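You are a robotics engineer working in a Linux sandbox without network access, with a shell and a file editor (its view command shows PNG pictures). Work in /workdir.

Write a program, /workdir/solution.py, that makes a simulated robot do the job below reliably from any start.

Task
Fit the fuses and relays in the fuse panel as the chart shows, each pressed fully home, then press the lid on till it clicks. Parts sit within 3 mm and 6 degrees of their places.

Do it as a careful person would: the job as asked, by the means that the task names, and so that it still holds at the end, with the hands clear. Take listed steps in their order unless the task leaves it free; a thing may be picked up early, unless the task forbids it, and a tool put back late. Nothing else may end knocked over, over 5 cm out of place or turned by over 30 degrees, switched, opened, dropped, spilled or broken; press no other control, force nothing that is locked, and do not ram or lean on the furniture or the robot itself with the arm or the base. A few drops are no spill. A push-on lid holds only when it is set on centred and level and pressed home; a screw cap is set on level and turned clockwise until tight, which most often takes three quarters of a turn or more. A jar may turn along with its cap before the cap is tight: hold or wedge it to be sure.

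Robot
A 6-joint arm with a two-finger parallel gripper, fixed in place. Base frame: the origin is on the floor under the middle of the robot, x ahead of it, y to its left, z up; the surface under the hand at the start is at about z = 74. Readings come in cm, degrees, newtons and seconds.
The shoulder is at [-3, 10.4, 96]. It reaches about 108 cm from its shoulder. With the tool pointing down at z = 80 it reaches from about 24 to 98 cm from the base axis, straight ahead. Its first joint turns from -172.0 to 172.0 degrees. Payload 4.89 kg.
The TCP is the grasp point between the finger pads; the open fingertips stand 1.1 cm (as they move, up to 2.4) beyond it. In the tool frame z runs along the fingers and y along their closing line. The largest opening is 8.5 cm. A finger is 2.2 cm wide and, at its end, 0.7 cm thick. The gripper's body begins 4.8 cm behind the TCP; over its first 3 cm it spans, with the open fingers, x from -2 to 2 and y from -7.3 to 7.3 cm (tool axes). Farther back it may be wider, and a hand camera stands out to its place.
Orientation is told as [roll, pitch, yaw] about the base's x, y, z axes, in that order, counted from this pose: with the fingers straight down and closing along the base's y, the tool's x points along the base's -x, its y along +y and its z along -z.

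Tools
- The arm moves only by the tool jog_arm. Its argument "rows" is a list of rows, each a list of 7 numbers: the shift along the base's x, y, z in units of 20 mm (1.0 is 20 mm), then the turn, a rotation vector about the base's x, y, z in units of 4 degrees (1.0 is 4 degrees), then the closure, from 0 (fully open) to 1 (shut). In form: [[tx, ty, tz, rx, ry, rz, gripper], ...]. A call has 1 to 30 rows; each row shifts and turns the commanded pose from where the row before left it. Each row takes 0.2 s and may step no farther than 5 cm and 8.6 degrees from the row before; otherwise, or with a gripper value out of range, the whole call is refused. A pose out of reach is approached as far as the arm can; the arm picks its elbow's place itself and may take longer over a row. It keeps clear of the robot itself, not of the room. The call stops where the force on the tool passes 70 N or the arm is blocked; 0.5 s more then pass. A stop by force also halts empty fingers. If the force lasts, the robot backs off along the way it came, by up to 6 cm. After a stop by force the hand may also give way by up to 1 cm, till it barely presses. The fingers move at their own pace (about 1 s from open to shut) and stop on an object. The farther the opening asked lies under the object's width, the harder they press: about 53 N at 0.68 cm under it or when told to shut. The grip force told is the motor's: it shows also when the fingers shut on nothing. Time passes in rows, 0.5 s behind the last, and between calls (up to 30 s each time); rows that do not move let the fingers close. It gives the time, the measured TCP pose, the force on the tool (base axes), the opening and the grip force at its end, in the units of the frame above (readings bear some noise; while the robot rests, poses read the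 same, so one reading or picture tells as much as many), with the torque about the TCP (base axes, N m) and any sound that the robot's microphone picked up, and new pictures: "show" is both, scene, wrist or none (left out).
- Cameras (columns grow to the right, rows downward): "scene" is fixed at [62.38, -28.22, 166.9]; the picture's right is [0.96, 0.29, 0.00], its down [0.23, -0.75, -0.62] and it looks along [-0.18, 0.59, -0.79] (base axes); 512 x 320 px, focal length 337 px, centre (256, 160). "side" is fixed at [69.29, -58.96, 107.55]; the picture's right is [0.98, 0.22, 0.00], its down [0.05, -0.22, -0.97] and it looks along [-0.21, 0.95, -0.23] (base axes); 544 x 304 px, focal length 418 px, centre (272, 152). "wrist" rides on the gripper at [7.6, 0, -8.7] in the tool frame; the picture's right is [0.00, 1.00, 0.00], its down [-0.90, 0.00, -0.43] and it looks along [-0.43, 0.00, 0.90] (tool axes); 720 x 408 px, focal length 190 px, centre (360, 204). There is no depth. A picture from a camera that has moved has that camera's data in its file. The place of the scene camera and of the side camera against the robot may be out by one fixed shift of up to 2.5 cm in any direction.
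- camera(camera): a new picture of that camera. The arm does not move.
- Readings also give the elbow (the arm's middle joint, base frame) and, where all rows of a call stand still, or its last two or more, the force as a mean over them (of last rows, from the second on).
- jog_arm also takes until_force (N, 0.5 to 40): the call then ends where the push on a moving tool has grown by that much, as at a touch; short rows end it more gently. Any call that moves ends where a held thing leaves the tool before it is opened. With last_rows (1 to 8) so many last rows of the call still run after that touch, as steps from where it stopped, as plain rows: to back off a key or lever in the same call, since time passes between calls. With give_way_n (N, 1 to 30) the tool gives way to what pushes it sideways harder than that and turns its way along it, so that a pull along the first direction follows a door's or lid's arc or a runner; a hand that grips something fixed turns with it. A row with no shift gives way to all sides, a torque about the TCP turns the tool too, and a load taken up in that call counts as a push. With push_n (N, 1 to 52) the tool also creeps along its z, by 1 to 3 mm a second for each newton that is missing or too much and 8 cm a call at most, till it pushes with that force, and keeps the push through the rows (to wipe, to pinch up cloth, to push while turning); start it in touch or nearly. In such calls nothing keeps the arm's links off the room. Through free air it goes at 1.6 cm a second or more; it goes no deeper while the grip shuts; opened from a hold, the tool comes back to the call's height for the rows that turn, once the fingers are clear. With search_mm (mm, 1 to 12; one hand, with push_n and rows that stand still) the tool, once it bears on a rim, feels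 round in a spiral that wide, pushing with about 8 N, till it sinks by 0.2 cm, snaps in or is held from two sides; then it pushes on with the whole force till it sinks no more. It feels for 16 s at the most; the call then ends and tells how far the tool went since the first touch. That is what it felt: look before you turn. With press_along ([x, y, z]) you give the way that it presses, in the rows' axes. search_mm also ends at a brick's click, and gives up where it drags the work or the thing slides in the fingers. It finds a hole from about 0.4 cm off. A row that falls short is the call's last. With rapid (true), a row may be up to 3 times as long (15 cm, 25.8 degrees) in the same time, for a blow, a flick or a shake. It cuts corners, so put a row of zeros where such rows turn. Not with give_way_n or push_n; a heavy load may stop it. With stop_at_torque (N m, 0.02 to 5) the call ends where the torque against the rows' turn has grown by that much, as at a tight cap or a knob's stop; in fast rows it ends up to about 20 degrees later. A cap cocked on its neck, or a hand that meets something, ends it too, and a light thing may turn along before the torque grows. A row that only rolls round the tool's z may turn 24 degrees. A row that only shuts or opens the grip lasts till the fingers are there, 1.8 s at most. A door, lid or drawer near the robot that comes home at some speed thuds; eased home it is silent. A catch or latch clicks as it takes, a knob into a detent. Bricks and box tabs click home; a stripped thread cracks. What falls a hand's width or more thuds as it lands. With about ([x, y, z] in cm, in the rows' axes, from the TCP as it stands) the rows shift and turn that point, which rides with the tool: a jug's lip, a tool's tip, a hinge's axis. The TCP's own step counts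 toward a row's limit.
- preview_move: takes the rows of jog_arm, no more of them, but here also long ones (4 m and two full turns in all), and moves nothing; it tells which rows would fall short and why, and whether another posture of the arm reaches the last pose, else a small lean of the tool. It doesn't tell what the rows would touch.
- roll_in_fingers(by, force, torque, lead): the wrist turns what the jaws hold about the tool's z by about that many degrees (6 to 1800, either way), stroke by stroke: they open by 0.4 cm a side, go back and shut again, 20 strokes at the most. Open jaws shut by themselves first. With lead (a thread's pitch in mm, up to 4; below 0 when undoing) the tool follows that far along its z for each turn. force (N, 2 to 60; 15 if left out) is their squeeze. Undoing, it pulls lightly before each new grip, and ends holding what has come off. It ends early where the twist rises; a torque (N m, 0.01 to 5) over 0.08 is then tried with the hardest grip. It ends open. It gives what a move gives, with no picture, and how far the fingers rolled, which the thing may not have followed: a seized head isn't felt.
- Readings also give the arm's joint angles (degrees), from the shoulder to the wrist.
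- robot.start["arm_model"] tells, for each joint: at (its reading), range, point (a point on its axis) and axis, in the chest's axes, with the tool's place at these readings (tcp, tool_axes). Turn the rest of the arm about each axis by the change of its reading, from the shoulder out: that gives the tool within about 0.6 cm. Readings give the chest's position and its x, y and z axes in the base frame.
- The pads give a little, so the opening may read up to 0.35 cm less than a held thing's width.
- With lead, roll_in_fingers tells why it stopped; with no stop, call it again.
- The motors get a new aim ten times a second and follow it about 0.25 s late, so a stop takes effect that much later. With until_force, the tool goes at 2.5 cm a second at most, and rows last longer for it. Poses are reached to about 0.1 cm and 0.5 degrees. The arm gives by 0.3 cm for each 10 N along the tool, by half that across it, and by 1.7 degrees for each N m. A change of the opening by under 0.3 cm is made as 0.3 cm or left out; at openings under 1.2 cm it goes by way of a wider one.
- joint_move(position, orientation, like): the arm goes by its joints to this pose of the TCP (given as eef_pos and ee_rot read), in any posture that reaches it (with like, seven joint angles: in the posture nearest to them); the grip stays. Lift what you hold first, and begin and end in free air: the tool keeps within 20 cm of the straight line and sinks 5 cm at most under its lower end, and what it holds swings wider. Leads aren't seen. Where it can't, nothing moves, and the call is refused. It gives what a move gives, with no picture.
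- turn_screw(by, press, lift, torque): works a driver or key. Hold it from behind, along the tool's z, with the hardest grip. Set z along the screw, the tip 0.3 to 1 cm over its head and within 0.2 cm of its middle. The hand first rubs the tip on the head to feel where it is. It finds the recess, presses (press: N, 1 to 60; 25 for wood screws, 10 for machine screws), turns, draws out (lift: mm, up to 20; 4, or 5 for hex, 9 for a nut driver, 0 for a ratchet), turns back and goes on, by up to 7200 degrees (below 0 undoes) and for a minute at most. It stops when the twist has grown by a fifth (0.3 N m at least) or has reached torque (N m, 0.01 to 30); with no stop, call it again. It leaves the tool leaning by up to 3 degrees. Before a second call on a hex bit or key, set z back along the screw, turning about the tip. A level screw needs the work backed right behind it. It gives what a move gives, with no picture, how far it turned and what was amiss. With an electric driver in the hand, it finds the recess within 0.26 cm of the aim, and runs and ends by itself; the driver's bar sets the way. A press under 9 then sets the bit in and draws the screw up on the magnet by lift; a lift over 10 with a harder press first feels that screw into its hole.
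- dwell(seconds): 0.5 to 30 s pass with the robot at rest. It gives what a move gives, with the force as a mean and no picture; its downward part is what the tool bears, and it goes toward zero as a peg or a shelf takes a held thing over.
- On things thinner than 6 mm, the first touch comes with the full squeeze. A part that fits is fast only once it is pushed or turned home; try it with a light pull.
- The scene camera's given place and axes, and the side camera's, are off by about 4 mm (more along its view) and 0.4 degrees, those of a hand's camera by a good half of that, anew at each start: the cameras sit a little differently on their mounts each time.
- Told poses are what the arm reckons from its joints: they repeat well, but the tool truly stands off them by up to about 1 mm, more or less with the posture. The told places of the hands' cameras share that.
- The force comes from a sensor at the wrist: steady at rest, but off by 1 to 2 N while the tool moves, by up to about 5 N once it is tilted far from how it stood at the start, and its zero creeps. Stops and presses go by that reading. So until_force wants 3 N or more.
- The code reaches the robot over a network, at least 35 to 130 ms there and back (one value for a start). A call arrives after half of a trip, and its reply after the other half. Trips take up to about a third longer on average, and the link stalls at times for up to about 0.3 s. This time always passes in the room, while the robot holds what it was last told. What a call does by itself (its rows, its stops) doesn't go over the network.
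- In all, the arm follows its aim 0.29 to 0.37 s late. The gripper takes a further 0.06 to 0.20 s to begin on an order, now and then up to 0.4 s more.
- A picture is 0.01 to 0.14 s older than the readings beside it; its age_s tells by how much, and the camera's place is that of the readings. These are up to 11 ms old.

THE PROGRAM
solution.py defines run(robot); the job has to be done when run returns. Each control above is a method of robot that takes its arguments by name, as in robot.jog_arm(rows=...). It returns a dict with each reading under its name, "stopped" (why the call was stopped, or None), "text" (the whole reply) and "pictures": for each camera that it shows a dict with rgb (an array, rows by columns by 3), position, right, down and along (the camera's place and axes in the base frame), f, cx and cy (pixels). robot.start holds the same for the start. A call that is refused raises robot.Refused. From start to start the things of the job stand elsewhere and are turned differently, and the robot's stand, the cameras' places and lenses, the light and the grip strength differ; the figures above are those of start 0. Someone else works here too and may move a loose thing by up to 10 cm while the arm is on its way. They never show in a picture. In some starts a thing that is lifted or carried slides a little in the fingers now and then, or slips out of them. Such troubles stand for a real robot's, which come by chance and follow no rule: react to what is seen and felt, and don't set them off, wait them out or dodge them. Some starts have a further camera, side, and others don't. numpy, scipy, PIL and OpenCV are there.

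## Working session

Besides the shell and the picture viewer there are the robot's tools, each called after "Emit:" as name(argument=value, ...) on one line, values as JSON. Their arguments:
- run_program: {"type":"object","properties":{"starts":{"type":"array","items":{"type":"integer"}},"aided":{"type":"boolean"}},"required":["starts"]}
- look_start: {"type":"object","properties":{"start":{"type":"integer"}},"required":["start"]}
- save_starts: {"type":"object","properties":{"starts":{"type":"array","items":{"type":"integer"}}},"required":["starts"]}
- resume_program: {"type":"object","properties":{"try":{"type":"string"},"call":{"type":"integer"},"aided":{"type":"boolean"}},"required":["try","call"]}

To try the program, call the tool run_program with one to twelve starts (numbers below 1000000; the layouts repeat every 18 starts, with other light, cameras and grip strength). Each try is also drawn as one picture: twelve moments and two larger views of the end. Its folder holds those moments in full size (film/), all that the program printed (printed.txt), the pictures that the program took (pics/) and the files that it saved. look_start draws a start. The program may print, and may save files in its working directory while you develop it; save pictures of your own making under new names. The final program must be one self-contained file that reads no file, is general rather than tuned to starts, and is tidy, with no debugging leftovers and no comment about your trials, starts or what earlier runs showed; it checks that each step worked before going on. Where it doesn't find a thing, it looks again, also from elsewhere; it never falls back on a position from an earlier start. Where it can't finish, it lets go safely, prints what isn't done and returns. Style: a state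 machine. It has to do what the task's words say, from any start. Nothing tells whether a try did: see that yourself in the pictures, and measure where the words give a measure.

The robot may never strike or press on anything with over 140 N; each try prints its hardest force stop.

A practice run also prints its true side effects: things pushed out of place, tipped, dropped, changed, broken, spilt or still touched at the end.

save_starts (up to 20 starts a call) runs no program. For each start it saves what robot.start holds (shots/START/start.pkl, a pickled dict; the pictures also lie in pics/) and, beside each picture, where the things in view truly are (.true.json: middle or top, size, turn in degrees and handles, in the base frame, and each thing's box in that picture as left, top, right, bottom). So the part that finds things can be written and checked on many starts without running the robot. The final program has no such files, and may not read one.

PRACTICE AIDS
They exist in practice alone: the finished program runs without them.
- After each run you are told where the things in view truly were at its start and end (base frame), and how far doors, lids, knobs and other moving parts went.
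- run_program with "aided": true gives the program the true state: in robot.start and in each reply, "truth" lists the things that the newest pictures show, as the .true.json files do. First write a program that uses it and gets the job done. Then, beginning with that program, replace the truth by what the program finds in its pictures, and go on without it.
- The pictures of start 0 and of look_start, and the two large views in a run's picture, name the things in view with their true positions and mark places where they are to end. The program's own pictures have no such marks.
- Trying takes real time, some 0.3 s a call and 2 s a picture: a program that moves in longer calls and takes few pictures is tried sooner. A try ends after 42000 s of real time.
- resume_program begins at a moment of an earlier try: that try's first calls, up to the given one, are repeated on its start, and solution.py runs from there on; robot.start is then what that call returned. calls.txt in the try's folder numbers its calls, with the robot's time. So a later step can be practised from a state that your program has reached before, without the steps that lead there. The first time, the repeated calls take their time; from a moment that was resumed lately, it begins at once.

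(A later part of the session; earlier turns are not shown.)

```bash
cd /workdir && cat src/50_arm.py src/45_finding.py src/10_head.py
```

```text
# ---------------------------------------------------------------------------------------------
# The arm
# ---------------------------------------------------------------------------------------------

TRAVEL_HEIGHT = 9.0
LINK_RADIUS = 5.2


class Blocked(Exception):
    """A move found no free way, or was stopped before its end."""


def tool_pose(place, roll, pitch, yaw):
    axes = turn(Z, yaw) @ turn(Y, pitch) @ turn(X, roll)
    return pose(axes[:3, :3] * (-1, 1, -1), place)


def line(A, B, step=4.0):
    """Poses from A (left out) straight to B, one for each row of a move."""
    distance, angle = gap_between(A, B)
    count = int(max(1, np.ceil(distance / step), np.ceil(angle / 7.5)))
    return [blend(A, B, (k + 1) / count) for k in range(count)]


class Kinematics:
    """The arm's geometry in closed form, with the elbow up and the wrist as at the start."""

    def __init__(self, start):
        model = start["arm_model"]
        points, axes = np.array(model["point"]), np.array(model["axis"])
        self.base = points[0] + start["chest position"]
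        self.upper = np.linalg.norm(np.cross(points[3] - points[1], axes[1]))
        self.fore = np.linalg.norm(np.cross(points[4] - points[3], axes[1]))
        self.side = (points[5] - points[0]) @ axes[1]
        self.wrist = abs((points[6] - points[5]) @ axes[5])
        self.hand = (model["tcp"] - points[5]) @ axes[6]
        self.limits = np.array(model["range"])[[1, 3, 4, 6]] + (7, -7)

    def wrist_axes(self, place, along):
        """The wrist's centre and the axes of its first two joints, for a tool that points along."""
        centre = place - self.hand * along
        out = centre - self.base
        heading = np.arctan2(out[1], out[0]) - np.arcsin(min(1, self.side / np.hypot(*out[:2])))
        sideways = np.array([-np.sin(heading), np.cos(heading), 0])
        return centre, sideways, unit(cross(along, sideways))

    def spin(self, T):
        """The angle of the last joint."""
        ahead = self.wrist_axes(T[:3, 3], T[:3, 2])[2]
        return bearing((-ahead @ T[:3, 0], ahead @ T[:3, 1]))

    def links(self, T):
        """Points along the forearm and the wrist, or None if the pose is out of reach."""
        centre, sideways, ahead = self.wrist_axes(T[:3, 3], T[:3, 2])
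        bend = centre - self.wrist * ahead
        end = bend - self.side * sideways
        outward = cross(sideways, Z)
        out, up = (end - self.base) @ outward, end[2] - self.base[2]
        cosine = (out ** 2 + up ** 2 - self.upper ** 2 - self.fore ** 2) / (2 * self.upper * self.fore)
        if abs(cosine) > 0.975 or out < 12:
            return None
        elbow = np.arccos(cosine)
        shoulder = np.arctan2(out, up) - np.arctan2(self.fore * np.sin(elbow), self.upper + self.fore * cosine)
        pitch = np.arctan2(ahead[2], ahead @ outward)
        joints = np.r_[np.degrees([shoulder, elbow, shoulder + elbow + pitch]), self.spin(T)]
        if (joints < self.limits[:, 0]).any() or (joints > self.limits[:, 1]).any():
            return None
        joint = self.base + self.upper * (np.sin(shoulder) * outward + np.cos(shoulder) * Z)
        spans = ((joint, end, 11), (end - 3 * sideways, bend, 5), (bend - 3 * ahead, centre, 5),
                 (centre - 3 * T[:3, 2], centre + 3 * T[:3, 2], 3))
        return np.vstack([np.linspace(a, b, count) for a, b, count in spans])

    def swing(self, A, B):
        """Poses from A (left out) to B round the base, with the last joint inside its range."""
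        def stance(T):
            out = T[:3, 3] - self.base
            return np.r_[np.arctan2(out[1], out[0]), np.hypot(*out[:2]), out[2], T[:3, 2], self.spin(T)]

        def pose_of(values):
            heading, radius, height, *along, spin = values
            place, along = self.base + (radius * np.cos(heading), radius * np.sin(heading), height), unit(along)
            x = -turn(along, spin)[:3, :3] @ self.wrist_axes(place, along)[2]
            return pose(np.transpose([x, cross(along, x), along]), place)

        first, last = stance(A), stance(B)
        count = max(len(line(A, B)), int(abs(last[-1] - first[-1]) / 7.5))
        while True:
            poses = [pose_of(values) for values in np.linspace(first, last, count + 1)]
            distance, angle = np.max([gap_between(*pair) for pair in zip(poses, poses[1:])], axis=0)
            if distance < 4.6 and angle < 8.2:
                return poses[1:]
            count += 1 + count // 8


class Arm:
    """Moves the hand along checked ways and keeps its latest readings.

    pose is where the tool is measured to be, aim is where it was last sent.
    """

    def __init__(self, robot):
        self.robot = robot
        self.kinematics, self.lens = Kinematics(robot.start), Lens(robot.start)
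        self.opening, self.load, self.sounds = FULL_GAP, Boxes(), ""
        self.read(robot.start)
        self.aim = self.pose

    def read(self, reply):
        self.pose = tool_pose(reply["eef_pos"], *reply["ee_rot"])
        self.gap, self.stopped = reply["finger_gap"], reply["stopped"]
        self.force = np.array(reply.get("mean force", reply["contact_force"]))
        self.sounds += "".join(row for row in reply["text"].splitlines() if row.startswith("heard"))

    @property
    def clicked(self):
        return "snap" in self.sounds or "click" in self.sounds

    def follow(self, poses, rest=2, **options):
        """Go through the poses, one to a row, then rest. False if the move was stopped."""
        closure = float(np.clip(1 - self.opening / FULL_GAP, 0, 1))
        poses = [self.aim] + poses + (poses[-1:] or [self.aim]) * rest
        rows = [np.r_[(B - A)[:3, 3] / 2, rotation_between(A, B) / 4, closure].tolist()
                for A, B in zip(poses, poses[1:])]
        for first in range(0, len(rows), 30):
            self.aim = self.pose
            self.read(self.robot.jog_arm(rows=rows[first:first + 30], **options))
            if self.stopped:
                break
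        distance, angle = gap_between(poses[-1], self.pose)
        self.aim = self.pose if self.stopped or distance > 0.4 or angle > 1.5 else blend(poses[-1], self.pose, 0.25)
        return not self.stopped

    def move(self, goal, step=4.0):
        if not self.follow(line(self.aim, goal, step)):
            raise Blocked(self.stopped)

    def rise(self, height, step=1.0):
        self.move(shift(z=height) @ self.aim, step)

    def feel(self, goal, step, force):
        """Go straight toward the goal until the push grows by this force. True at a touch."""
        return not self.follow(line(self.aim, goal, step), rest=0, until_force=force)

    def seek(self, force, width):
        """Press straight down, feeling round in a spiral for the way in."""
        self.follow([], rest=3, push_n=force, search_mm=10 * width, press_along=[0, 0, -1])
        self.aim = self.pose

    def grip(self, opening):
        self.opening = opening
        self.follow([], rest=1)

    def picture(self):
        return View(self.lens, self.robot.camera(camera="wrist")["pictures"]["wrist"], self.gap)

    def room(self, T, body, obstacles):
        """How far the arm and this body on the tool keep from the obstacles (below 0 if too near)."""
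        links = self.kinematics.links(T)
        if links is None:
            return -np.inf
        return min(obstacles.distance(links).min() - LINK_RADIUS, body.at(T).clearance(obstacles))

    def route(self, goal, body, obstacles, floor):
        """A free way to the goal: up, across at a safe height (drawn in if need be) and down."""
        def raised(T, height, inward=0):
            rise = max(0, floor + height - lowest(body.at(T)))
            return shift(*(rise * Z - inward * unit((T[:3, 3] - self.kinematics.base) * (1, 1, 0)))) @ T

        def free(poses, need):
            return all(self.room(T, body, obstacles) > need for T in poses)

        at_start = min(0.3, self.room(self.aim, body, obstacles) - 0.3)
        at_goal = min(0.3, self.room(goal, body, obstacles) - 0.1)
        distance, angle = gap_between(self.aim, goal)
        if distance < 5 and angle < 20 and free(line(self.aim, goal, 1.0), min(at_start, at_goal)):
            return line(self.aim, goal, 2.0)
        over_start, over_goal = raised(self.aim, TRAVEL_HEIGHT - 2), raised(goal, TRAVEL_HEIGHT - 2)
        leaving, arriving = line(self.aim, over_start, 3.0), line(over_goal, goal, 2.0)
        if at_goal > -np.inf and free(arriving, at_goal):
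            for inward, height in itertools.product((0, 4, 12, 24), TRAVEL_HEIGHT + np.array([0, 6, 14, 22])):
                A, B = raised(self.aim, height, inward), raised(goal, height, inward)
                up, across, down = line(over_start, A), self.kinematics.swing(A, B), line(B, over_goal)
                if free(across[1:-1], 0.8) and free(down, at_goal) and (at_start == -np.inf or free(up, at_start)):
                    return leaving + up + across + [B] + down + arriving
        raise Blocked("no free way")

    def travel(self, goal, obstacles, floor, opening=None):
        """Go to the goal clear of the obstacles; floor is the table's height."""
        widest = self.gap if opening is None else max(self.gap, opening)
        way = self.route(goal, hand_boxes(widest) + finger_boxes(opening or self.gap) + self.load, obstacles, floor)
        self.opening = opening or self.opening
        if not self.follow(way):
            raise Blocked(self.stopped)
        if 0.4 < gap_between(self.pose, goal)[0] < 2.5:
            self.move(goal, 1.0)
        distance, angle = gap_between(self.pose, goal)
        if distance > 0.6 or angle > 2:
            raise Blocked("the arm fell short")
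        if opening and abs(self.gap - opening) > 0.3:
            self.grip(opening)

# ---------------------------------------------------------------------------------------------
# Finding the panel, the chart and the lid
# ---------------------------------------------------------------------------------------------

PANEL_PROBES = [
    ("light", np.array([(x, y, SOCKET_TOP) for _, x, y in SOCKETS]), 1.0),
    ("light", np.vstack([level_points((21, 25, 29), (-4, 0, 4), RACK_TOP),
                         level_points((-32.8, -28, -23.2), (-4.5,), 1.6)]), 0.5),
    ("light", np.vstack([level_points((-9, -5.4, -1.8, 1.8, 5.4, 9), (-2.8, 0.8, -6.6), 3.4),
                         level_points((-5.4, 0, 5.4), (3.6,), 3.4)]), -1.5)]
CHART_PROBES = [
    ("vivid", apply(CHART_FACE, [(x + k * 2.0, y, 0) for x, y, _, _ in CHART_CELLS[:12] for k in (-1, 1)]), 1.0),
    ("paper", apply(CHART_FACE, np.vstack([level_points((-19.5, 19.5), (1.5, 8.5, 14, 21, 28), 0),
                                           level_points((-15, -9, 9, 15), (4.5, 11.3, 17), 0)])), 1.0)]
LID_PROBES = [
    ("dark", np.vstack([level_points((-11.2, -5.5, 0, 5.5, 11.2), (-6.2, 6.2), z) for z in (0.6, 4.7)]
                       + [level_points((-11.2, 11.2), (0,), z) for z in (0.6, 4.7)]), 1.0),
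    ("dark", np.vstack([level_points((-10, -3, 3, 10), (-8.6, 8.6), z) for z in (0, LID_TOP)]
                       + [level_points((-13.6, 13.6), (-5, 0, 5), z) for z in (0, LID_TOP)]), -1.0),
    ("edge", np.vstack([level_points((-11, -5.5, 0, 5.5, 11), (-7.1, 7.1), LID_TOP),
                        level_points((-12.1, 12.1), (-6, -2, 2, 6), LID_TOP),
                        level_points((-2.5, 2.5), (0,), RIB_TOP)]), 1.5),
    ("edge", level_points((-9.5, 9.5), (-4, -1, 1, 4), LID_TOP), -1.0)]


def yaws(first, last, step):
    return [turn(Z, yaw) for yaw in np.arange(first, last, step)]


def best_fit(shape, guesses, views, spread, screens=Boxes()):
    return max((fit_edges(shape, T, views, spread, screens, reaches=(10, 5, 3)) for T in guesses), key=Fit.firmness)


def slid(T, reach, step=0.9):
    """The pose moved to and fro along its length, where long edges leave a fit in doubt."""
    return [T @ shift(x) for x in np.arange(-round(reach / step), reach / step + 0.5) * step]


def find_panel(views, middle):
    spread = (1.0, 1.0, 0.6, 0.05, 0.05, 4)
    guesses = coarse_search(views, PANEL_PROBES, yaws(0, 360, 6), grid(middle, 42, 1.2), keep=4, apart=2.0)
    return best_fit(PANEL, [T for guess in guesses for T in slid(guess, 2.7)], views, spread)


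def find_chart(views, panel):
    heading = bearing(panel[:3, 0])
    guesses = coarse_search(views, CHART_PROBES, yaws(heading - 60, heading + 61, 4),
                            grid(apply(panel, (0, 25, 0)), 28, 1.0), keep=3, apart=2.0)
    return best_fit(CHART, [T @ CHART_FACE for T in guesses], views, (1.0, 1.0, 0.2, 0.3, 0.3, 3))


def find_lid(views, middle, reach, screens, hint=None):
    guesses = coarse_search(views, LID_PROBES, yaws(0, 180, 6), grid(middle, reach, 1.2), keep=5, screens=screens)
    guesses = [T for guess in guesses for T in slid(guess, 1.8)] + ([] if hint is None else slid(hint, 3.6))
    return best_fit(LID, guesses, views, (1.2, 1.2, 0.15, 0.05, 0.05, 5), screens)


def lid_facing(T, views):
    """The lid's pose turned so that its lettering is on the half toward -y."""
    ink = np.zeros(2)
    for view, (half, side) in itertools.product(views, enumerate((-1, 1))):
        face = apply(T, np.stack(np.meshgrid(np.arange(-9, 9, 0.2), side * np.arange(1.5, 6, 0.2), [LID_TOP]), -1))[:, :, 0]
        grey = view.sample(view.rgb, view.project(face)).mean(2)
        shown = view.shows(face).reshape(grey.shape)
        ink[half] += (abs(grey - cv2.blur(grey, (7, 7))) * shown).sum() / (shown.sum() + 100)
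    return T @ turn(Z, 180 * ink.argmax())


def calibrate(lens, views, panel):
    """Fit the panel's pose and the camera's true place on the hand together; gives the pose.

    In each round the panel is first fitted to every view alone, which tells which edge is which.
    """
    things = {PANEL: np.eye(4), **RACKS_ON_PANEL}
    spread = np.array([2, 2, 1, 0.02, 0.02, 2, 0.3, 0.3, 0.5, 0.3, 0.3, 0.3])
    lens.offset, gone = np.eye(4), np.zeros(12)
    for scatter in (0.9, 0.4):
        steps = scatter * np.vstack([np.zeros(3), np.eye(3), -np.eye(3), 2 * X, -2 * X, 0.7 * SIGNS])
        guesses = [panel @ shift(*step) for step in steps]
        alone = [best_fit(PANEL, guesses, [view], (0.8, 0.8, 0.6, 0.3, 0.3, 1.5)) for view in views]
        for sweep in range(5):
            rows = []
            for (view, own), (shape, relative) in itertools.product(zip(views, alone), things.items()):
                if sweep > 0 or shape is PANEL:
                    T = panel if sweep else own.pose
                    edges = EdgeSamples(shape, T @ relative, view, PANEL.solid.at(T), 2.5)
                    offset, clear = edges.nearest()
                    offset += ((edges.points - apply(panel @ relative, shape.points[edges.index])) * edges.pull).sum(1)
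                    weight = 0.1 * clear * edges.weight * (1 if sweep else ramp(own.firmness(), 0.3, 0.7))
                    rows.append(np.c_[edges.slopes(panel), -edges.slopes(view.camera), offset, weight])
            rows = np.vstack(rows)
            step = robust_step(rows[:, :12], rows[:, 12], rows[:, 13], gone, spread, (20, 5, 1.2, 0.7, 0.5))
            panel, lens.offset, gone = panel @ screw(step[:6]), lens.offset @ screw(step[6:]), gone + step
    return panel


def read_chart(view, chart):
    """The colour that the chart shows for each socket (None where it is hidden or unclear)."""
    def colour_at(points):
        points = apply(chart, points)
        shown = view.shows(points, border=2)
        if shown.mean() > 0.5:
            return np.median(view.sample(view.rgb, view.project(points[shown])[None])[0], 0)

    paper, wanted = colour_at(level_points(np.arange(-15, 16, 6), (11.3, 17), 0)), []
    for (shape, _, _), (x, y, half_x, half_y) in zip(SOCKETS, CHART_CELLS):
        edge_x, edge_y = half_x - 0.5, half_y - 0.45
        rgb = colour_at(level_points((x - edge_x, x + edge_x), np.linspace(y - edge_y, y + edge_y, 7), 0))
        if rgb is None or paper is None:
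            wanted.append(None)
        elif shape is RELAY and np.ptp(rgb / paper) < 0.2:
            wanted.append("black" if (rgb / paper).mean() < 0.65 else "white")
        else:
            likes = {name: colour_likeness(rgb[None, None], name)[0, 0] for name in COLOURS[shape] if name in HUES}
            wanted.append(max(likes, key=likes.get) if max(likes.values()) > 0.5 else None)
    return wanted
"""Fit the fuses and relays in the fuse panel as the chart shows, then press the lid on.

Everything is found with the hand camera by fitting box models to its pictures. A lying part is
taken with a slanted hand and stood upright (a fuse in the rack, a relay on its pins), taken
again from above, lined up over its socket and pressed home. Lengths are in cm, angles in
degrees, forces in N; a pose is a 4x4 matrix.
"""
import itertools
from collections import Counter
from contextlib import suppress
from dataclasses import dataclass, replace

import cv2
import numpy as np
from scipy.spatial.transform import Rotation
```

```bash
cd /workdir && cat src/40_vision.py src/47_parts.py
```

```text
# ---------------------------------------------------------------------------------------------
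# Fitting models to pictures
# ---------------------------------------------------------------------------------------------

# For each colour: its hue, how far that may stray, and the chroma from which it counts.
HUES = {"red": (1, 9, 0.13), "orange": (31, 13, 0.17), "brown": (21, 8, 0.14), "yellow": (57, 10, 0.13),
        "green": (130, 20, 0.11), "blue": (222, 10, 0.2), "purple": (268, 16, 0.12)}


class Lens:
    """What is known of the hand camera: its told place on the tool and its true offset from that."""

    def __init__(self, start):
        model = start["arm_model"]
        tool = pose(np.transpose(model["tool_axes"]), start["eef_pos"])
        self.mount = inverse(tool) @ self.told_pose(start["pictures"]["wrist"])
        self.offset = np.eye(4)

    @staticmethod
    def told_pose(picture):
        axes = np.transpose([picture[name] for name in ("right", "down", "along")])
        return pose(Rotation.from_matrix(axes).as_matrix(), picture["position"])


class View:
    """A picture from the hand camera."""

    def __init__(self, lens, picture, gap):
        self.lens, self.gap = lens, gap
        self.rgb = np.asarray(picture["rgb"], np.float32)
        self.f, self.centre = picture["f"], np.array([picture["cx"], picture["cy"]])
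        self.size = np.array(self.rgb.shape[1::-1])
        self.told = lens.told_pose(picture)
        self.tool = self.told @ inverse(lens.mount)
        self.hand = (finger_boxes(gap) + PALM[:1]).at(self.tool)
        self.maps = {}

    @property
    def camera(self):
        return self.told @ self.lens.offset

    @property
    def eye(self):
        return self.camera[:3, 3]

    def project(self, points):
        local = apply(inverse(self.camera), points)
        return local[..., :2] / np.maximum(local[..., 2:], 0.05) * self.f + self.centre

    def onto_level(self, pixels, z):
        """Where the sight lines through these pixels meet the level plane at z."""
        flat = (np.asarray(pixels, float) - self.centre) / self.f
        rays = np.concatenate([flat, np.ones_like(flat[..., :1])], -1) @ self.camera[:3, :3].T
        return self.eye + rays * (z - self.eye[2]) / np.minimum(rays[..., 2:], -1e-3)

    def shows(self, points, screens=Boxes(), border=4):
        """Which of the points are in the picture and not behind the hand or the screens."""
        points = np.reshape(points, (-1, 3))
        pixels = self.project(points)
        seen = ((pixels > border) & (pixels < self.size - border)).all(1)
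        seen[seen] = ~(screens + self.hand).hide(self.eye, points[seen])
        return seen

    def sample(self, image, pixels):
        """The image's values at an array (rows by columns by 2) of pixel places."""
        pixels = np.asarray(pixels - 0.5, np.float32)
        return cv2.remap(image, pixels[..., 0], pixels[..., 1], cv2.INTER_CUBIC,
                         borderMode=cv2.BORDER_REPLICATE)

    def cover(self, boxes, grow=0):
        """A mask of the pixels that the boxes take up."""
        mask = np.zeros(self.rgb.shape[:2], np.uint8)
        first, second = np.triu_indices(8, 1)
        for corners in apply(inverse(self.camera), boxes.corners()):
            a, b = corners[first], corners[second]
            cut = (a[:, 2] > 1) != (b[:, 2] > 1)
            crossings = a[cut] + (b[cut] - a[cut]) * (1 - a[cut, 2:]) / (b[cut, 2:] - a[cut, 2:])
            front = np.vstack([corners[corners[:, 2] > 1], crossings])
            if len(front):
                pixels = front[:, :2] / front[:, 2:] * self.f + self.centre - 0.5
                cv2.fillConvexPoly(mask, cv2.convexHull(np.round(pixels).astype(np.int32)), 1)
        return cv2.dilate(mask, np.ones((2 * grow + 1,) * 2, np.uint8)) > 0

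    def likeness(self, name):
        """A map from 0 to 1 of how well each pixel fits this colour."""
        if name not in self.maps:
            self.maps[name] = colour_likeness(cv2.GaussianBlur(self.rgb, (0, 0), 0.6), name)
        return self.maps[name]

    def evidence(self, name, points, screens):
        """The likeness of a colour at an array of points, and whether each point shows."""
        pixels = self.project(points).astype(np.float32) - 0.5
        free = np.float32(~self.cover(self.hand + screens, 1))
        return [cv2.remap(image, pixels[..., 0], pixels[..., 1], cv2.INTER_LINEAR)
                for image in (self.likeness(name), free)]


def ramp(value, zero, one):
    return np.clip((value - zero) / (one - zero), 0, 1)


def colour_likeness(rgb, name):
    if name == "edge":
        slope = np.linalg.norm(np.dstack(np.gradient(cv2.GaussianBlur(rgb, (0, 0), 1.0), axis=(0, 1))), axis=2)
        return np.exp(-cv2.distanceTransform(np.uint8(slope < 6), cv2.DIST_L2, 3) / 5)
    hue, saturation, value = cv2.split(cv2.cvtColor(np.float32(rgb / 255), cv2.COLOR_RGB2HSV))
    chroma = saturation * value
    if name in HUES:
        middle, width, least = HUES[name]
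        strong = np.maximum(ramp(chroma, least, least + 0.08), ramp(saturation, 0.4, 0.55) * ramp(value, 0.08, 0.15))
        return strong * ramp(abs(wrap(hue - middle)), width + 5, width)
    if name in ("black", "white"):
        small = cv2.resize(np.uint8(value * 255), None, fx=0.25, fy=0.25, interpolation=cv2.INTER_AREA)
        around = cv2.resize(cv2.medianBlur(small, 31), value.shape[::-1]) / np.float32(255) + 0.02
        if name == "black":
            return ramp(value / around, 0.9, 0.65) * ramp(chroma, 0.1, 0.06)
        return np.maximum(ramp(value / around, 1.1, 1.35), ramp(value, 0.85, 0.95)) * ramp(saturation, 0.2, 0.12)
    return {"light": ramp(value, 0.25, 0.8),
            "vivid": ramp(saturation, 0.2, 0.45) * ramp(value, 0.1, 0.2),
            "dark": ramp(value, 0.55, 0.25) * ramp(chroma, 0.15, 0.08),
            "paper": ramp(value, 0.5, 0.75) * ramp(saturation, 0.3, 0.15)}[name]


class EdgeSamples:
    """The contrast across each visible edge point of a model, up to reach pixels either way."""
    STEP = 0.5

    def __init__(self, shape, T, view, screens, reach):
        points = apply(T, shape.points)
        seen = view.shows(points, screens + shape.solid.at(T))
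        self.view, self.index, self.points = view, np.nonzero(seen)[0], points[seen]
        axes = view.camera[:3, :3]
        local = (self.points - view.eye) @ axes
        plane = np.cross(local, shape.ways[seen] @ T[:3, :3].T @ axes)
        size = np.maximum(np.linalg.norm(plane[:, :2], axis=1, keepdims=True), 1e-6)
        across = plane[:, :2] / size
        self.pull = (plane / size * view.f / local[:, 2:]) @ axes.T
        self.weight = np.linalg.norm(plane, axis=1) / np.linalg.norm(local, axis=1)
        self.offsets = np.arange(-reach, reach + 1e-6, self.STEP)
        self.contrast = np.zeros((0, len(self.offsets)))
        if seen.any():
            steps = np.arange(-reach - self.STEP, reach + self.STEP + 1e-6, self.STEP)
            line = view.project(self.points)[:, None] + steps[:, None] * across[:, None]
            along = (across[:, ::-1] * (-1, 1))[:, None]
            profile = sum(view.sample(view.rgb, line + k * along) for k in (-1, 0, 1)) / 3
            self.contrast = np.linalg.norm(profile[:, 2:] - profile[:, :-2], axis=2)

    def slopes(self, frame):
        """How the edge points move across their edges for a small screw step in this frame."""
        moment = np.cross(self.points - frame[:3, 3], self.pull) * np.pi / 180
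        return np.hstack([self.pull @ frame[:3, :3], moment @ frame[:3, :3]])

    def ridges(self):
        """The contrast on a scale up to 1, in which a strong edge is no broader than a weak one."""
        if not len(self.contrast):
            return self.contrast
        top = cv2.dilate(self.contrast, np.ones((1, 7), np.uint8)) + 1e-6
        return (self.contrast / top) ** 3 * ramp(top, 5, 25)

    def nearest(self):
        """For each point the offset of the likeliest edge, and how clear that edge is (0 to 1)."""
        c = self.contrast
        peak = (c[:, 1:-1] >= c[:, :-2]) & (c[:, 1:-1] > c[:, 2:])
        merit = peak * c[:, 1:-1] * np.exp(-(self.offsets[1:-1] / self.offsets[-1]) ** 2 * 1.5)
        rows, best = np.arange(len(c)), merit.argmax(1) + 1
        before, top, after = c[rows, best - 1], c[rows, best], c[rows, best + 1]
        fine = 0.5 * (before - after) / np.minimum(before - 2 * top + after, -1e-6)
        found = merit.max(1, initial=0) > 0
        return self.offsets[best] + self.STEP * np.clip(fine, -1, 1), found * ramp(top, 5, 25)


@dataclass
class Fit:
    """A model's pose as fitted, and the share of each visible edge point that the pictures bear out."""
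    pose: np.ndarray
    ways: np.ndarray
    borne: np.ndarray
    weight: np.ndarray

    def support(self, which=True):
        weight = self.weight * which
        return float(weight @ self.borne / (weight.sum() + 3))

    def firmness(self):
        """The support of the lengthwise or of the crosswise edges, whichever is less."""
        across = abs(self.ways[:, 1]) > 0.9
        return min(self.support(across), self.support(~across))


def fit_edges(shape, guess, views, spread, screens=Boxes(), axes=None, reaches=(6, 3)):
    """Move a model from a guessed pose onto the edges in the views.

    spread holds the guess's uncertainty along and about the given axes (the base's if left out).
    For each of the reaches, poses are drawn and the best are kept; least squares then finish.
    """
    spread = np.array(spread, float)
    frame = pose(axes, apply(guess, shape.middle))
    relative = inverse(frame) @ guess
    step = np.zeros(6)
    dice = np.random.default_rng(0)

    def look(reach):
        T = frame @ screw(step) @ relative
        samples = [EdgeSamples(shape, T, view, screens, reach) for view in views]
        here = frame @ shift(*step[:3])
        return (T, samples, np.vstack([s.slopes(here) for s in samples]),
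                np.concatenate([s.weight for s in samples]))

    for reach in reaches:
        _, samples, slopes, weight = look(reach)
        if len(weight) < 10:
            break
        table = np.pad(np.vstack([s.ridges() for s in samples]), ((0, 0), (1, 1))) * weight[:, None]
        stiffness = slopes.T @ slopes / len(slopes) / (0.35 * reach) ** 2 + np.diag(spread ** -2)
        scatter, best = np.linalg.cholesky(np.linalg.inv(stiffness)), np.zeros(6)
        for scale in (1.0, 0.6, 0.35, 0.2):
            tries = best + np.vstack([np.zeros(6), scale * dice.standard_normal((200, 6)) @ scatter.T])
            column = np.clip((tries @ slopes.T + reach) / EdgeSamples.STEP + 1.5, 0, table.shape[1] - 1)
            merit = table[np.arange(len(table)), column.astype(int)].sum(1) / weight.sum()
            best = tries[np.argmax(merit - 0.01 * (((step + tries) / spread) ** 2).sum(1))]
        step += best
    for reach in (2.5, 2.0, 2.0):
        _, samples, slopes, weight = look(reach)
        offset, clear = np.hstack([s.nearest() for s in samples])
        step += robust_step(slopes, offset, weight * clear, step, spread)
    T, samples, _, weight = look(2.0)
    offset, clear = np.hstack([s.nearest() for s in samples])
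    return Fit(T, shape.ways[np.concatenate([s.index for s in samples])], clear * np.exp(-offset ** 2), weight)


def robust_step(slopes, offset, weight, so_far, spread, widths=(1.2, 0.7, 0.5)):
    """The step that best explains the edge offsets, given the way gone so far and its spread."""
    step = np.zeros(len(spread))
    for width in widths:
        trust = weight / (1 + ((offset - slopes @ step) / width) ** 2)
        step = np.linalg.solve(slopes.T @ (slopes * trust[:, None]) + np.diag(spread ** -2),
                               slopes.T @ (offset * trust) - so_far / spread ** 2)
    return step


def probe_scores(view, image, points, places):
    """The mean of an image under a set of points, for each place that the set is moved to."""
    camera = view.camera
    local = ((points @ camera[:3, :3]).astype(np.float32)[None]
             + ((places - view.eye) @ camera[:3, :3]).astype(np.float32)[:, None])
    scale = view.f / np.maximum(local[..., 2], 0.05)
    column = np.clip(local[..., 0] * scale + (view.centre[0] + 1), 0, view.size[0] + 1).astype(np.int32)
    row = np.clip(local[..., 1] * scale + (view.centre[1] + 1), 0, view.size[1] + 1).astype(np.int32)
    return image[row, column].mean(1)


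def coarse_search(views, probes, turns, places, keep=4, apart=3.0, screens=Boxes()):
    """The likeliest poses of a thing, from where its colours should and should not show.

    probes holds (colour, points in the thing's frame, weight); every turn is tried at every place.
    """
    scores = np.zeros((len(turns), len(places)))
    for view in views:
        hidden = view.cover(view.hand + screens)
        for colour, points, weight in probes:
            neutral = 0.3 if weight > 0 else 0.7
            image = np.pad(np.where(hidden, neutral, view.likeness(colour)), 1, constant_values=neutral)
            for k, T in enumerate(turns):
                scores[k] += weight * probe_scores(view, image, apply(T, points), places)
    found = []
    for flat in np.argsort(-scores, axis=None)[:2000]:
        k, n = np.unravel_index(flat, scores.shape)
        T = shift(*places[n]) @ turns[k]
        if all(d > apart or a > 25 for d, a in (gap_between(T, other) for other in found)):
            found.append(T)
            if len(found) == keep:
                break
    return found


def grid(middle, reach, step):
    """Places on a level disc."""
    line = np.arange(-np.floor(reach / step), reach / step + 1e-6) * step
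    return np.array([(x, y, 0) for x in line for y in line if np.hypot(x, y) <= reach + 1e-6]) + middle


def level_points(xs, ys, z):
    return np.array([(x, y, z) for x in xs for y in ys], float)


# ---------------------------------------------------------------------------------------------
# Finding the fuses and relays
# ---------------------------------------------------------------------------------------------

def resting_turns(shape):
    """The ways that a part may lie, lean or stand."""
    leans = [np.eye(4)] + [turn(axis, angle) for axis in (X, Y) for angle in (-22, 22)]
    lying = [yaw @ lean @ turn(X, 90) for yaw in yaws(0, 360, 15) for lean in leans]
    if shape is FUSE:
        upright = [np.eye(4), turn(X, 180), turn(Y, 90), turn(Y, -90)]
        return lying + [yaw @ way for yaw in yaws(0, 180, 15) for way in upright]
    upright = leans + [turn(X, 180)] + [turn((1, y, 0), angle) for y in (-1, 1) for angle in (-32, 32)]
    return lying + [yaw @ way for yaw in yaws(0, 90, 15) for way in upright]


RESTING_TURNS = {shape: resting_turns(shape) for shape in (FUSE, RELAY)}


def colour_spots(shape, colour, views, middle, screens, reach, step=0.4):
    """Places level with middle where the views show a patch of this colour, the clearest first."""
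    steps = np.arange(-reach, reach, step)
    places = middle + np.stack(np.meshgrid(steps, steps, [0.7 * shape.size[1]]), -1)[:, :, 0]
    total = weight = 0
    if colour in HUES:
        screens = screens.above(places[0, 0, 2])
    for view in views:
        like, shows = view.evidence(colour, places, screens)
        inner, outer = ((round(size / step) | 1,) * 2 for size in (1.8, 7.5))
        patch = cv2.blur(like * shows, inner) - cv2.blur(like * shows, outer)
        trust = cv2.blur(shows, inner) ** 2 * np.linalg.norm(places - view.eye, axis=2) ** -3.0
        total, weight = total + patch * trust, weight + trust
    score = cv2.GaussianBlur(np.float32(total / (weight + 50 ** -3.0)), (0, 0), 0.4 / step)
    peaks = (score == cv2.dilate(score, np.ones((round(4 / step) | 1,) * 2, np.uint8))) & (score > 0.15)
    return places[peaks][np.argsort(-score[peaks])]


def silhouette_scores(shape, colour, views, turns, places, screens):
    """For each turn and place of a part's middle, how well its body and pins cover their colours.

    Of a white body only the faces that look up are sure to stand out.
    """
    spacing, scores = 0.28, 0
    disc = grid(np.zeros(3), 3.0, spacing)
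    middle = places.mean(0)
    screens = screens.above(middle[2] + 0.4 * shape.size[1])
    for view in views:
        sight = unit(middle - view.eye)
        first = unit(cross(sight, view.camera[:3, 0]))
        offsets = disc @ np.array([first, cross(sight, first), sight])
        body, clear, pins = [], [], []
        for T in turns:
            solid = shape.blocks.at(shift(*middle) @ T @ shift(*-shape.middle))
            body.append(solid[:1].hide(view.eye, middle + offsets, 2))
            clear.append(upper_faces(solid).hide(view.eye, middle + offsets, 2) if colour == "white" else body[-1])
            pins.append(solid[1:].hide(view.eye, middle + offsets, 2) & ~body[-1])
        like, shows = view.evidence(colour, places[:, None] + offsets, screens)
        metal, _ = view.evidence("white", places[:, None] + offsets, screens)
        if colour == "white":
            metal = 0.8 * metal
        for area, worth in ((clear, like - 0.45), (np.greater(body, clear), 0.5 * like - 0.03), (pins, metal - 0.35)):
            scores += np.float32(area) @ (worth * shows).T
    return scores * spacing ** 2 / (0.55 * shape.size[0] * shape.size[2] * len(views))


def upper_faces(boxes):
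    """The faces of the first box that look up, as thin boxes."""
    axes, middle, half = boxes.axes[0], boxes.middle[0], boxes.half[0]
    ups = [k for k in range(3) if abs(axes[2, k]) > 0.55]
    return Boxes([axes] * len(ups), [middle + np.sign(axes[2, k]) * half[k] * axes[:, k] for k in ups],
                 [half * (np.arange(3) != k) for k in ups])


def fit_part(shape, colour, views, spot, table, screens, hint=None, reach=1.2, tries=30):
    """The pose of a part near this spot, and how sure that is (about 1 for a clear match)."""
    turns = RESTING_TURNS[shape]
    below = screens[[screens[k:k + 1].hide(spot + 30 * Z, spot[None])[0] for k in range(len(screens))]]
    top = below.corners()[..., 2].max(initial=table) + shape.pin_length + shape.size[2] / 2 + 0.3
    heights = np.arange(table + shape.size[1] / 2, max(top, spot[2] + 0.5), 0.35)
    places = np.vstack([grid((spot[0], spot[1], z), reach, 0.3) for z in heights])
    scores = silhouette_scores(shape, colour, views, turns, places, screens)
    depths = np.array([-shape.solid.at(T @ shift(*-shape.middle)).corners()[..., 2].min() for T in turns])
    aloft = places[:, 2] - depths[:, None] - table
    scores -= 2 * np.maximum(-aloft - 0.15, 0) + 0.03 * abs(aloft)
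    guesses, best = [], (None, -np.inf)
    if hint is not None:
        fit = fit_edges(shape, hint, views, (0.3, 0.3, 0.2, 3, 3, 5), screens, reaches=(5, 3))
        best = fit.pose, sureness(shape, colour, fit, views, screens)
    for k in np.argsort(-scores.max(1)):
        T = shift(*places[scores[k].argmax()]) @ turns[k] @ shift(*-shape.middle)
        if all(shape.mismatch(T, other) > 20 for other in guesses):
            guesses.append(T)
            fit = fit_edges(shape, T, views, (0.4, 0.4, 0.3, 10, 10, 10), screens, reaches=(5, 3))
            best = max(best, (fit.pose, sureness(shape, colour, fit, views, screens)), key=lambda pair: pair[1])
            if len(guesses) >= (5 if best[1] > 0.82 else tries):
                break
    return settle(shape, colour, *best, views, table, screens)


def settle(shape, colour, T, sure, views, table, screens):
    """The part's pose set square on a face (and on the table, unless it is propped), if the views allow that."""
    axis, solid = np.argmax(abs(T[2, :3])), shape.solid.at(T)
    propped, sunk = solid.clearance(screens) < 0.35, max(0, table - lowest(solid))
    square = align(T[:3, axis] * np.sign(T[2, axis]), Z, apply(T, shape.middle)) @ T
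    aloft = lowest(shape.solid.at(square)) - table
    grounded = aloft < 0.25 or not propped
    if grounded:
        sight = views[-1].eye - square[:3, 3]
        square = shift(*-aloft * sight / sight[2]) @ square
    spread = (0.3, 0.3, 0.01 if grounded else 0.2, 0.05, 0.05, 4)
    fit = fit_edges(shape, square, views, spread, screens, reaches=(5, 3))
    settled = sureness(shape, colour, fit, views, screens)
    return (fit.pose, settled) if settled > sure - 0.4 * sunk - (0.05 if propped else 0.15) else (T, sure - 0.4 * sunk)


def sureness(shape, colour, fit, views, screens):
    """How well the edges and the colours in the views bear out a part's pose (about 1 at best)."""
    cover = silhouette_scores(shape, colour, views, [pose(fit.pose[:3, :3])],
                              apply(fit.pose, shape.middle)[None], screens)[0, 0]
    return 0.7 * fit.support() + 0.3 * min(cover, 1.5)


def best_views(views, spot, screens, count=3):
    """The nearest views that show all of a part at this spot."""
    ring = spot + level_points((-1.2, 0, 1.2), (-1.2, 0, 1.2), 0.3)
    merit = [view.shows(ring, screens.above(spot[2] + 0.4), 12).mean() ** 2 / np.linalg.norm(view.eye - spot)
             for view in views]
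    return [views[k] for k in np.argsort(merit)[::-1][:count] if merit[k] > 0.005]


def find_parts(shape, colour, views, middle, reach, levels, screens, count):
    """Likely parts of one kind within reach of a place on the table, as (pose, sureness), the surest first.

    Levels above 0 look for parts that lie on top of the screens.
    """
    found = []
    for level in levels:
        spots = colour_spots(shape, colour, views, middle + level * Z, screens, reach)
        for spot in spots[(screens.distance(spots) < 1.5) | (level == 0)][:count + 4]:
            near = best_views(views, spot, screens)
            if near:
                found.append(fit_part(shape, colour, near, spot, middle[2], screens, tries=10))
    return sorted(found, key=lambda pair: -pair[1])


def onto_dots(colour, T, view):
    """A held fuse's pose shifted onto the two bare test dots on its head, and how clear they are (0 to 1)."""
    hue = cv2.cvtColor(np.float32([[(HUES[colour][0], 1, 1)]]), cv2.COLOR_HSV2RGB)[0, 0]
    tint = cv2.GaussianBlur(np.float32(view.rgb @ unit(hue - hue.mean())), (0, 0), 0.6)
    probes = apply(T, TEST_DOTS[:, None] + 0.3 * np.array([0 * X, X, -X, Y, -Y]))
    slides = np.array(list(itertools.product(np.arange(-1.2, 1.21, 0.04), (-0.06, 0, 0.06), np.arange(-0.8, 1.5, 0.05))))
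    slides = slides @ view.tool[:3, :3].T
    values = view.sample(tint, view.project(slides[:, None] + probes.reshape(-1, 3))).reshape(-1, 2, 5)
    ring = np.sort(values[..., 1:], axis=2)
    dips = ((ring[..., :2].mean(2) - values[..., 0]) / (abs(ring).mean(2) + 15)).min(1)
    best = np.argmax(dips - 0.04 * np.linalg.norm(slides, axis=1))
    return shift(*slides[best]) @ T, dips[best]


def fit_held(shape, colour, guess, view):
    """The pose of a part in the fingers, which may have slid down from the guess; and how sure that is."""
    def fitted(start, spread, reaches, bonus=0.0):
        fit = fit_edges(shape, start, [view], spread, axes=view.tool[:3, :3], reaches=reaches)
        return fit.pose, sureness(shape, colour, fit, [view], Boxes()) + bonus

    if shape is FUSE and guess[:3, 2] @ unit(view.eye - guess[:3, 3]) > 0.6:
        start, clear = onto_dots(colour, guess, view)
        if clear > 0.1:
            return fitted(start, (0.08, 0.04, 0.1, 0.2, 0.2, 0.2), (), 0.1)
    fits = [fitted(guess, (0.1, 0.04, 0.1, 0.3, 0.2, 0.3), (4, 3), 0.12)]
    closing = view.tool[:3, 1]
    for slide in (0, 0.4, 0.8):
        start = shift(*slide * (closing[2] * closing - Z)) @ guess
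        fits += [fitted(start, (0.3, 0.04, 0.3, 0.3, 0.2, 0.3), (8, 4), 0.08),
                 fitted(start, (0.3, 0.06, 0.3, 2, 8, 2), (8, 4))]
    return max(fits, key=lambda pair: pair[1])


def keyed(T, views):
    """A relay's pose turned so that its head reads from -y, and how clear that is (over 0.3 is clear).

    The name fills the back half of the head; the front half has a blank strip and a thin line.
    """
    ink = 0
    steps = np.linspace(-1.1, 1.1, 23)
    for view in views:
        face = apply(T, np.stack(np.meshgrid(steps, steps, [RELAY.size[2]]), -1)[:, :, 0])
        facing = unit(view.eye - face[11, 11]) @ T[:3, 2]
        if facing > 0.5 and view.shows(face).all():
            colours = view.sample(view.rgb, view.project(face))
            plain = np.median(np.vstack([colours[0], colours[-1], colours[:, 0], colours[:, -1]]), 0)
            ink = ink + facing * np.linalg.norm(colours - plain, axis=2)
    if np.isscalar(ink):
        return T, 0.0
    rows = [np.rot90(ink, k)[:, 3:-3].mean(1) for k in range(4)]
    scores = [(row[13:18].mean() - row[7:11].mean()) / (ink.mean() + 1) for row in rows]
    return T @ RELAY.alike[np.argmax(scores)], max(scores) - sorted(scores)[-2]
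```

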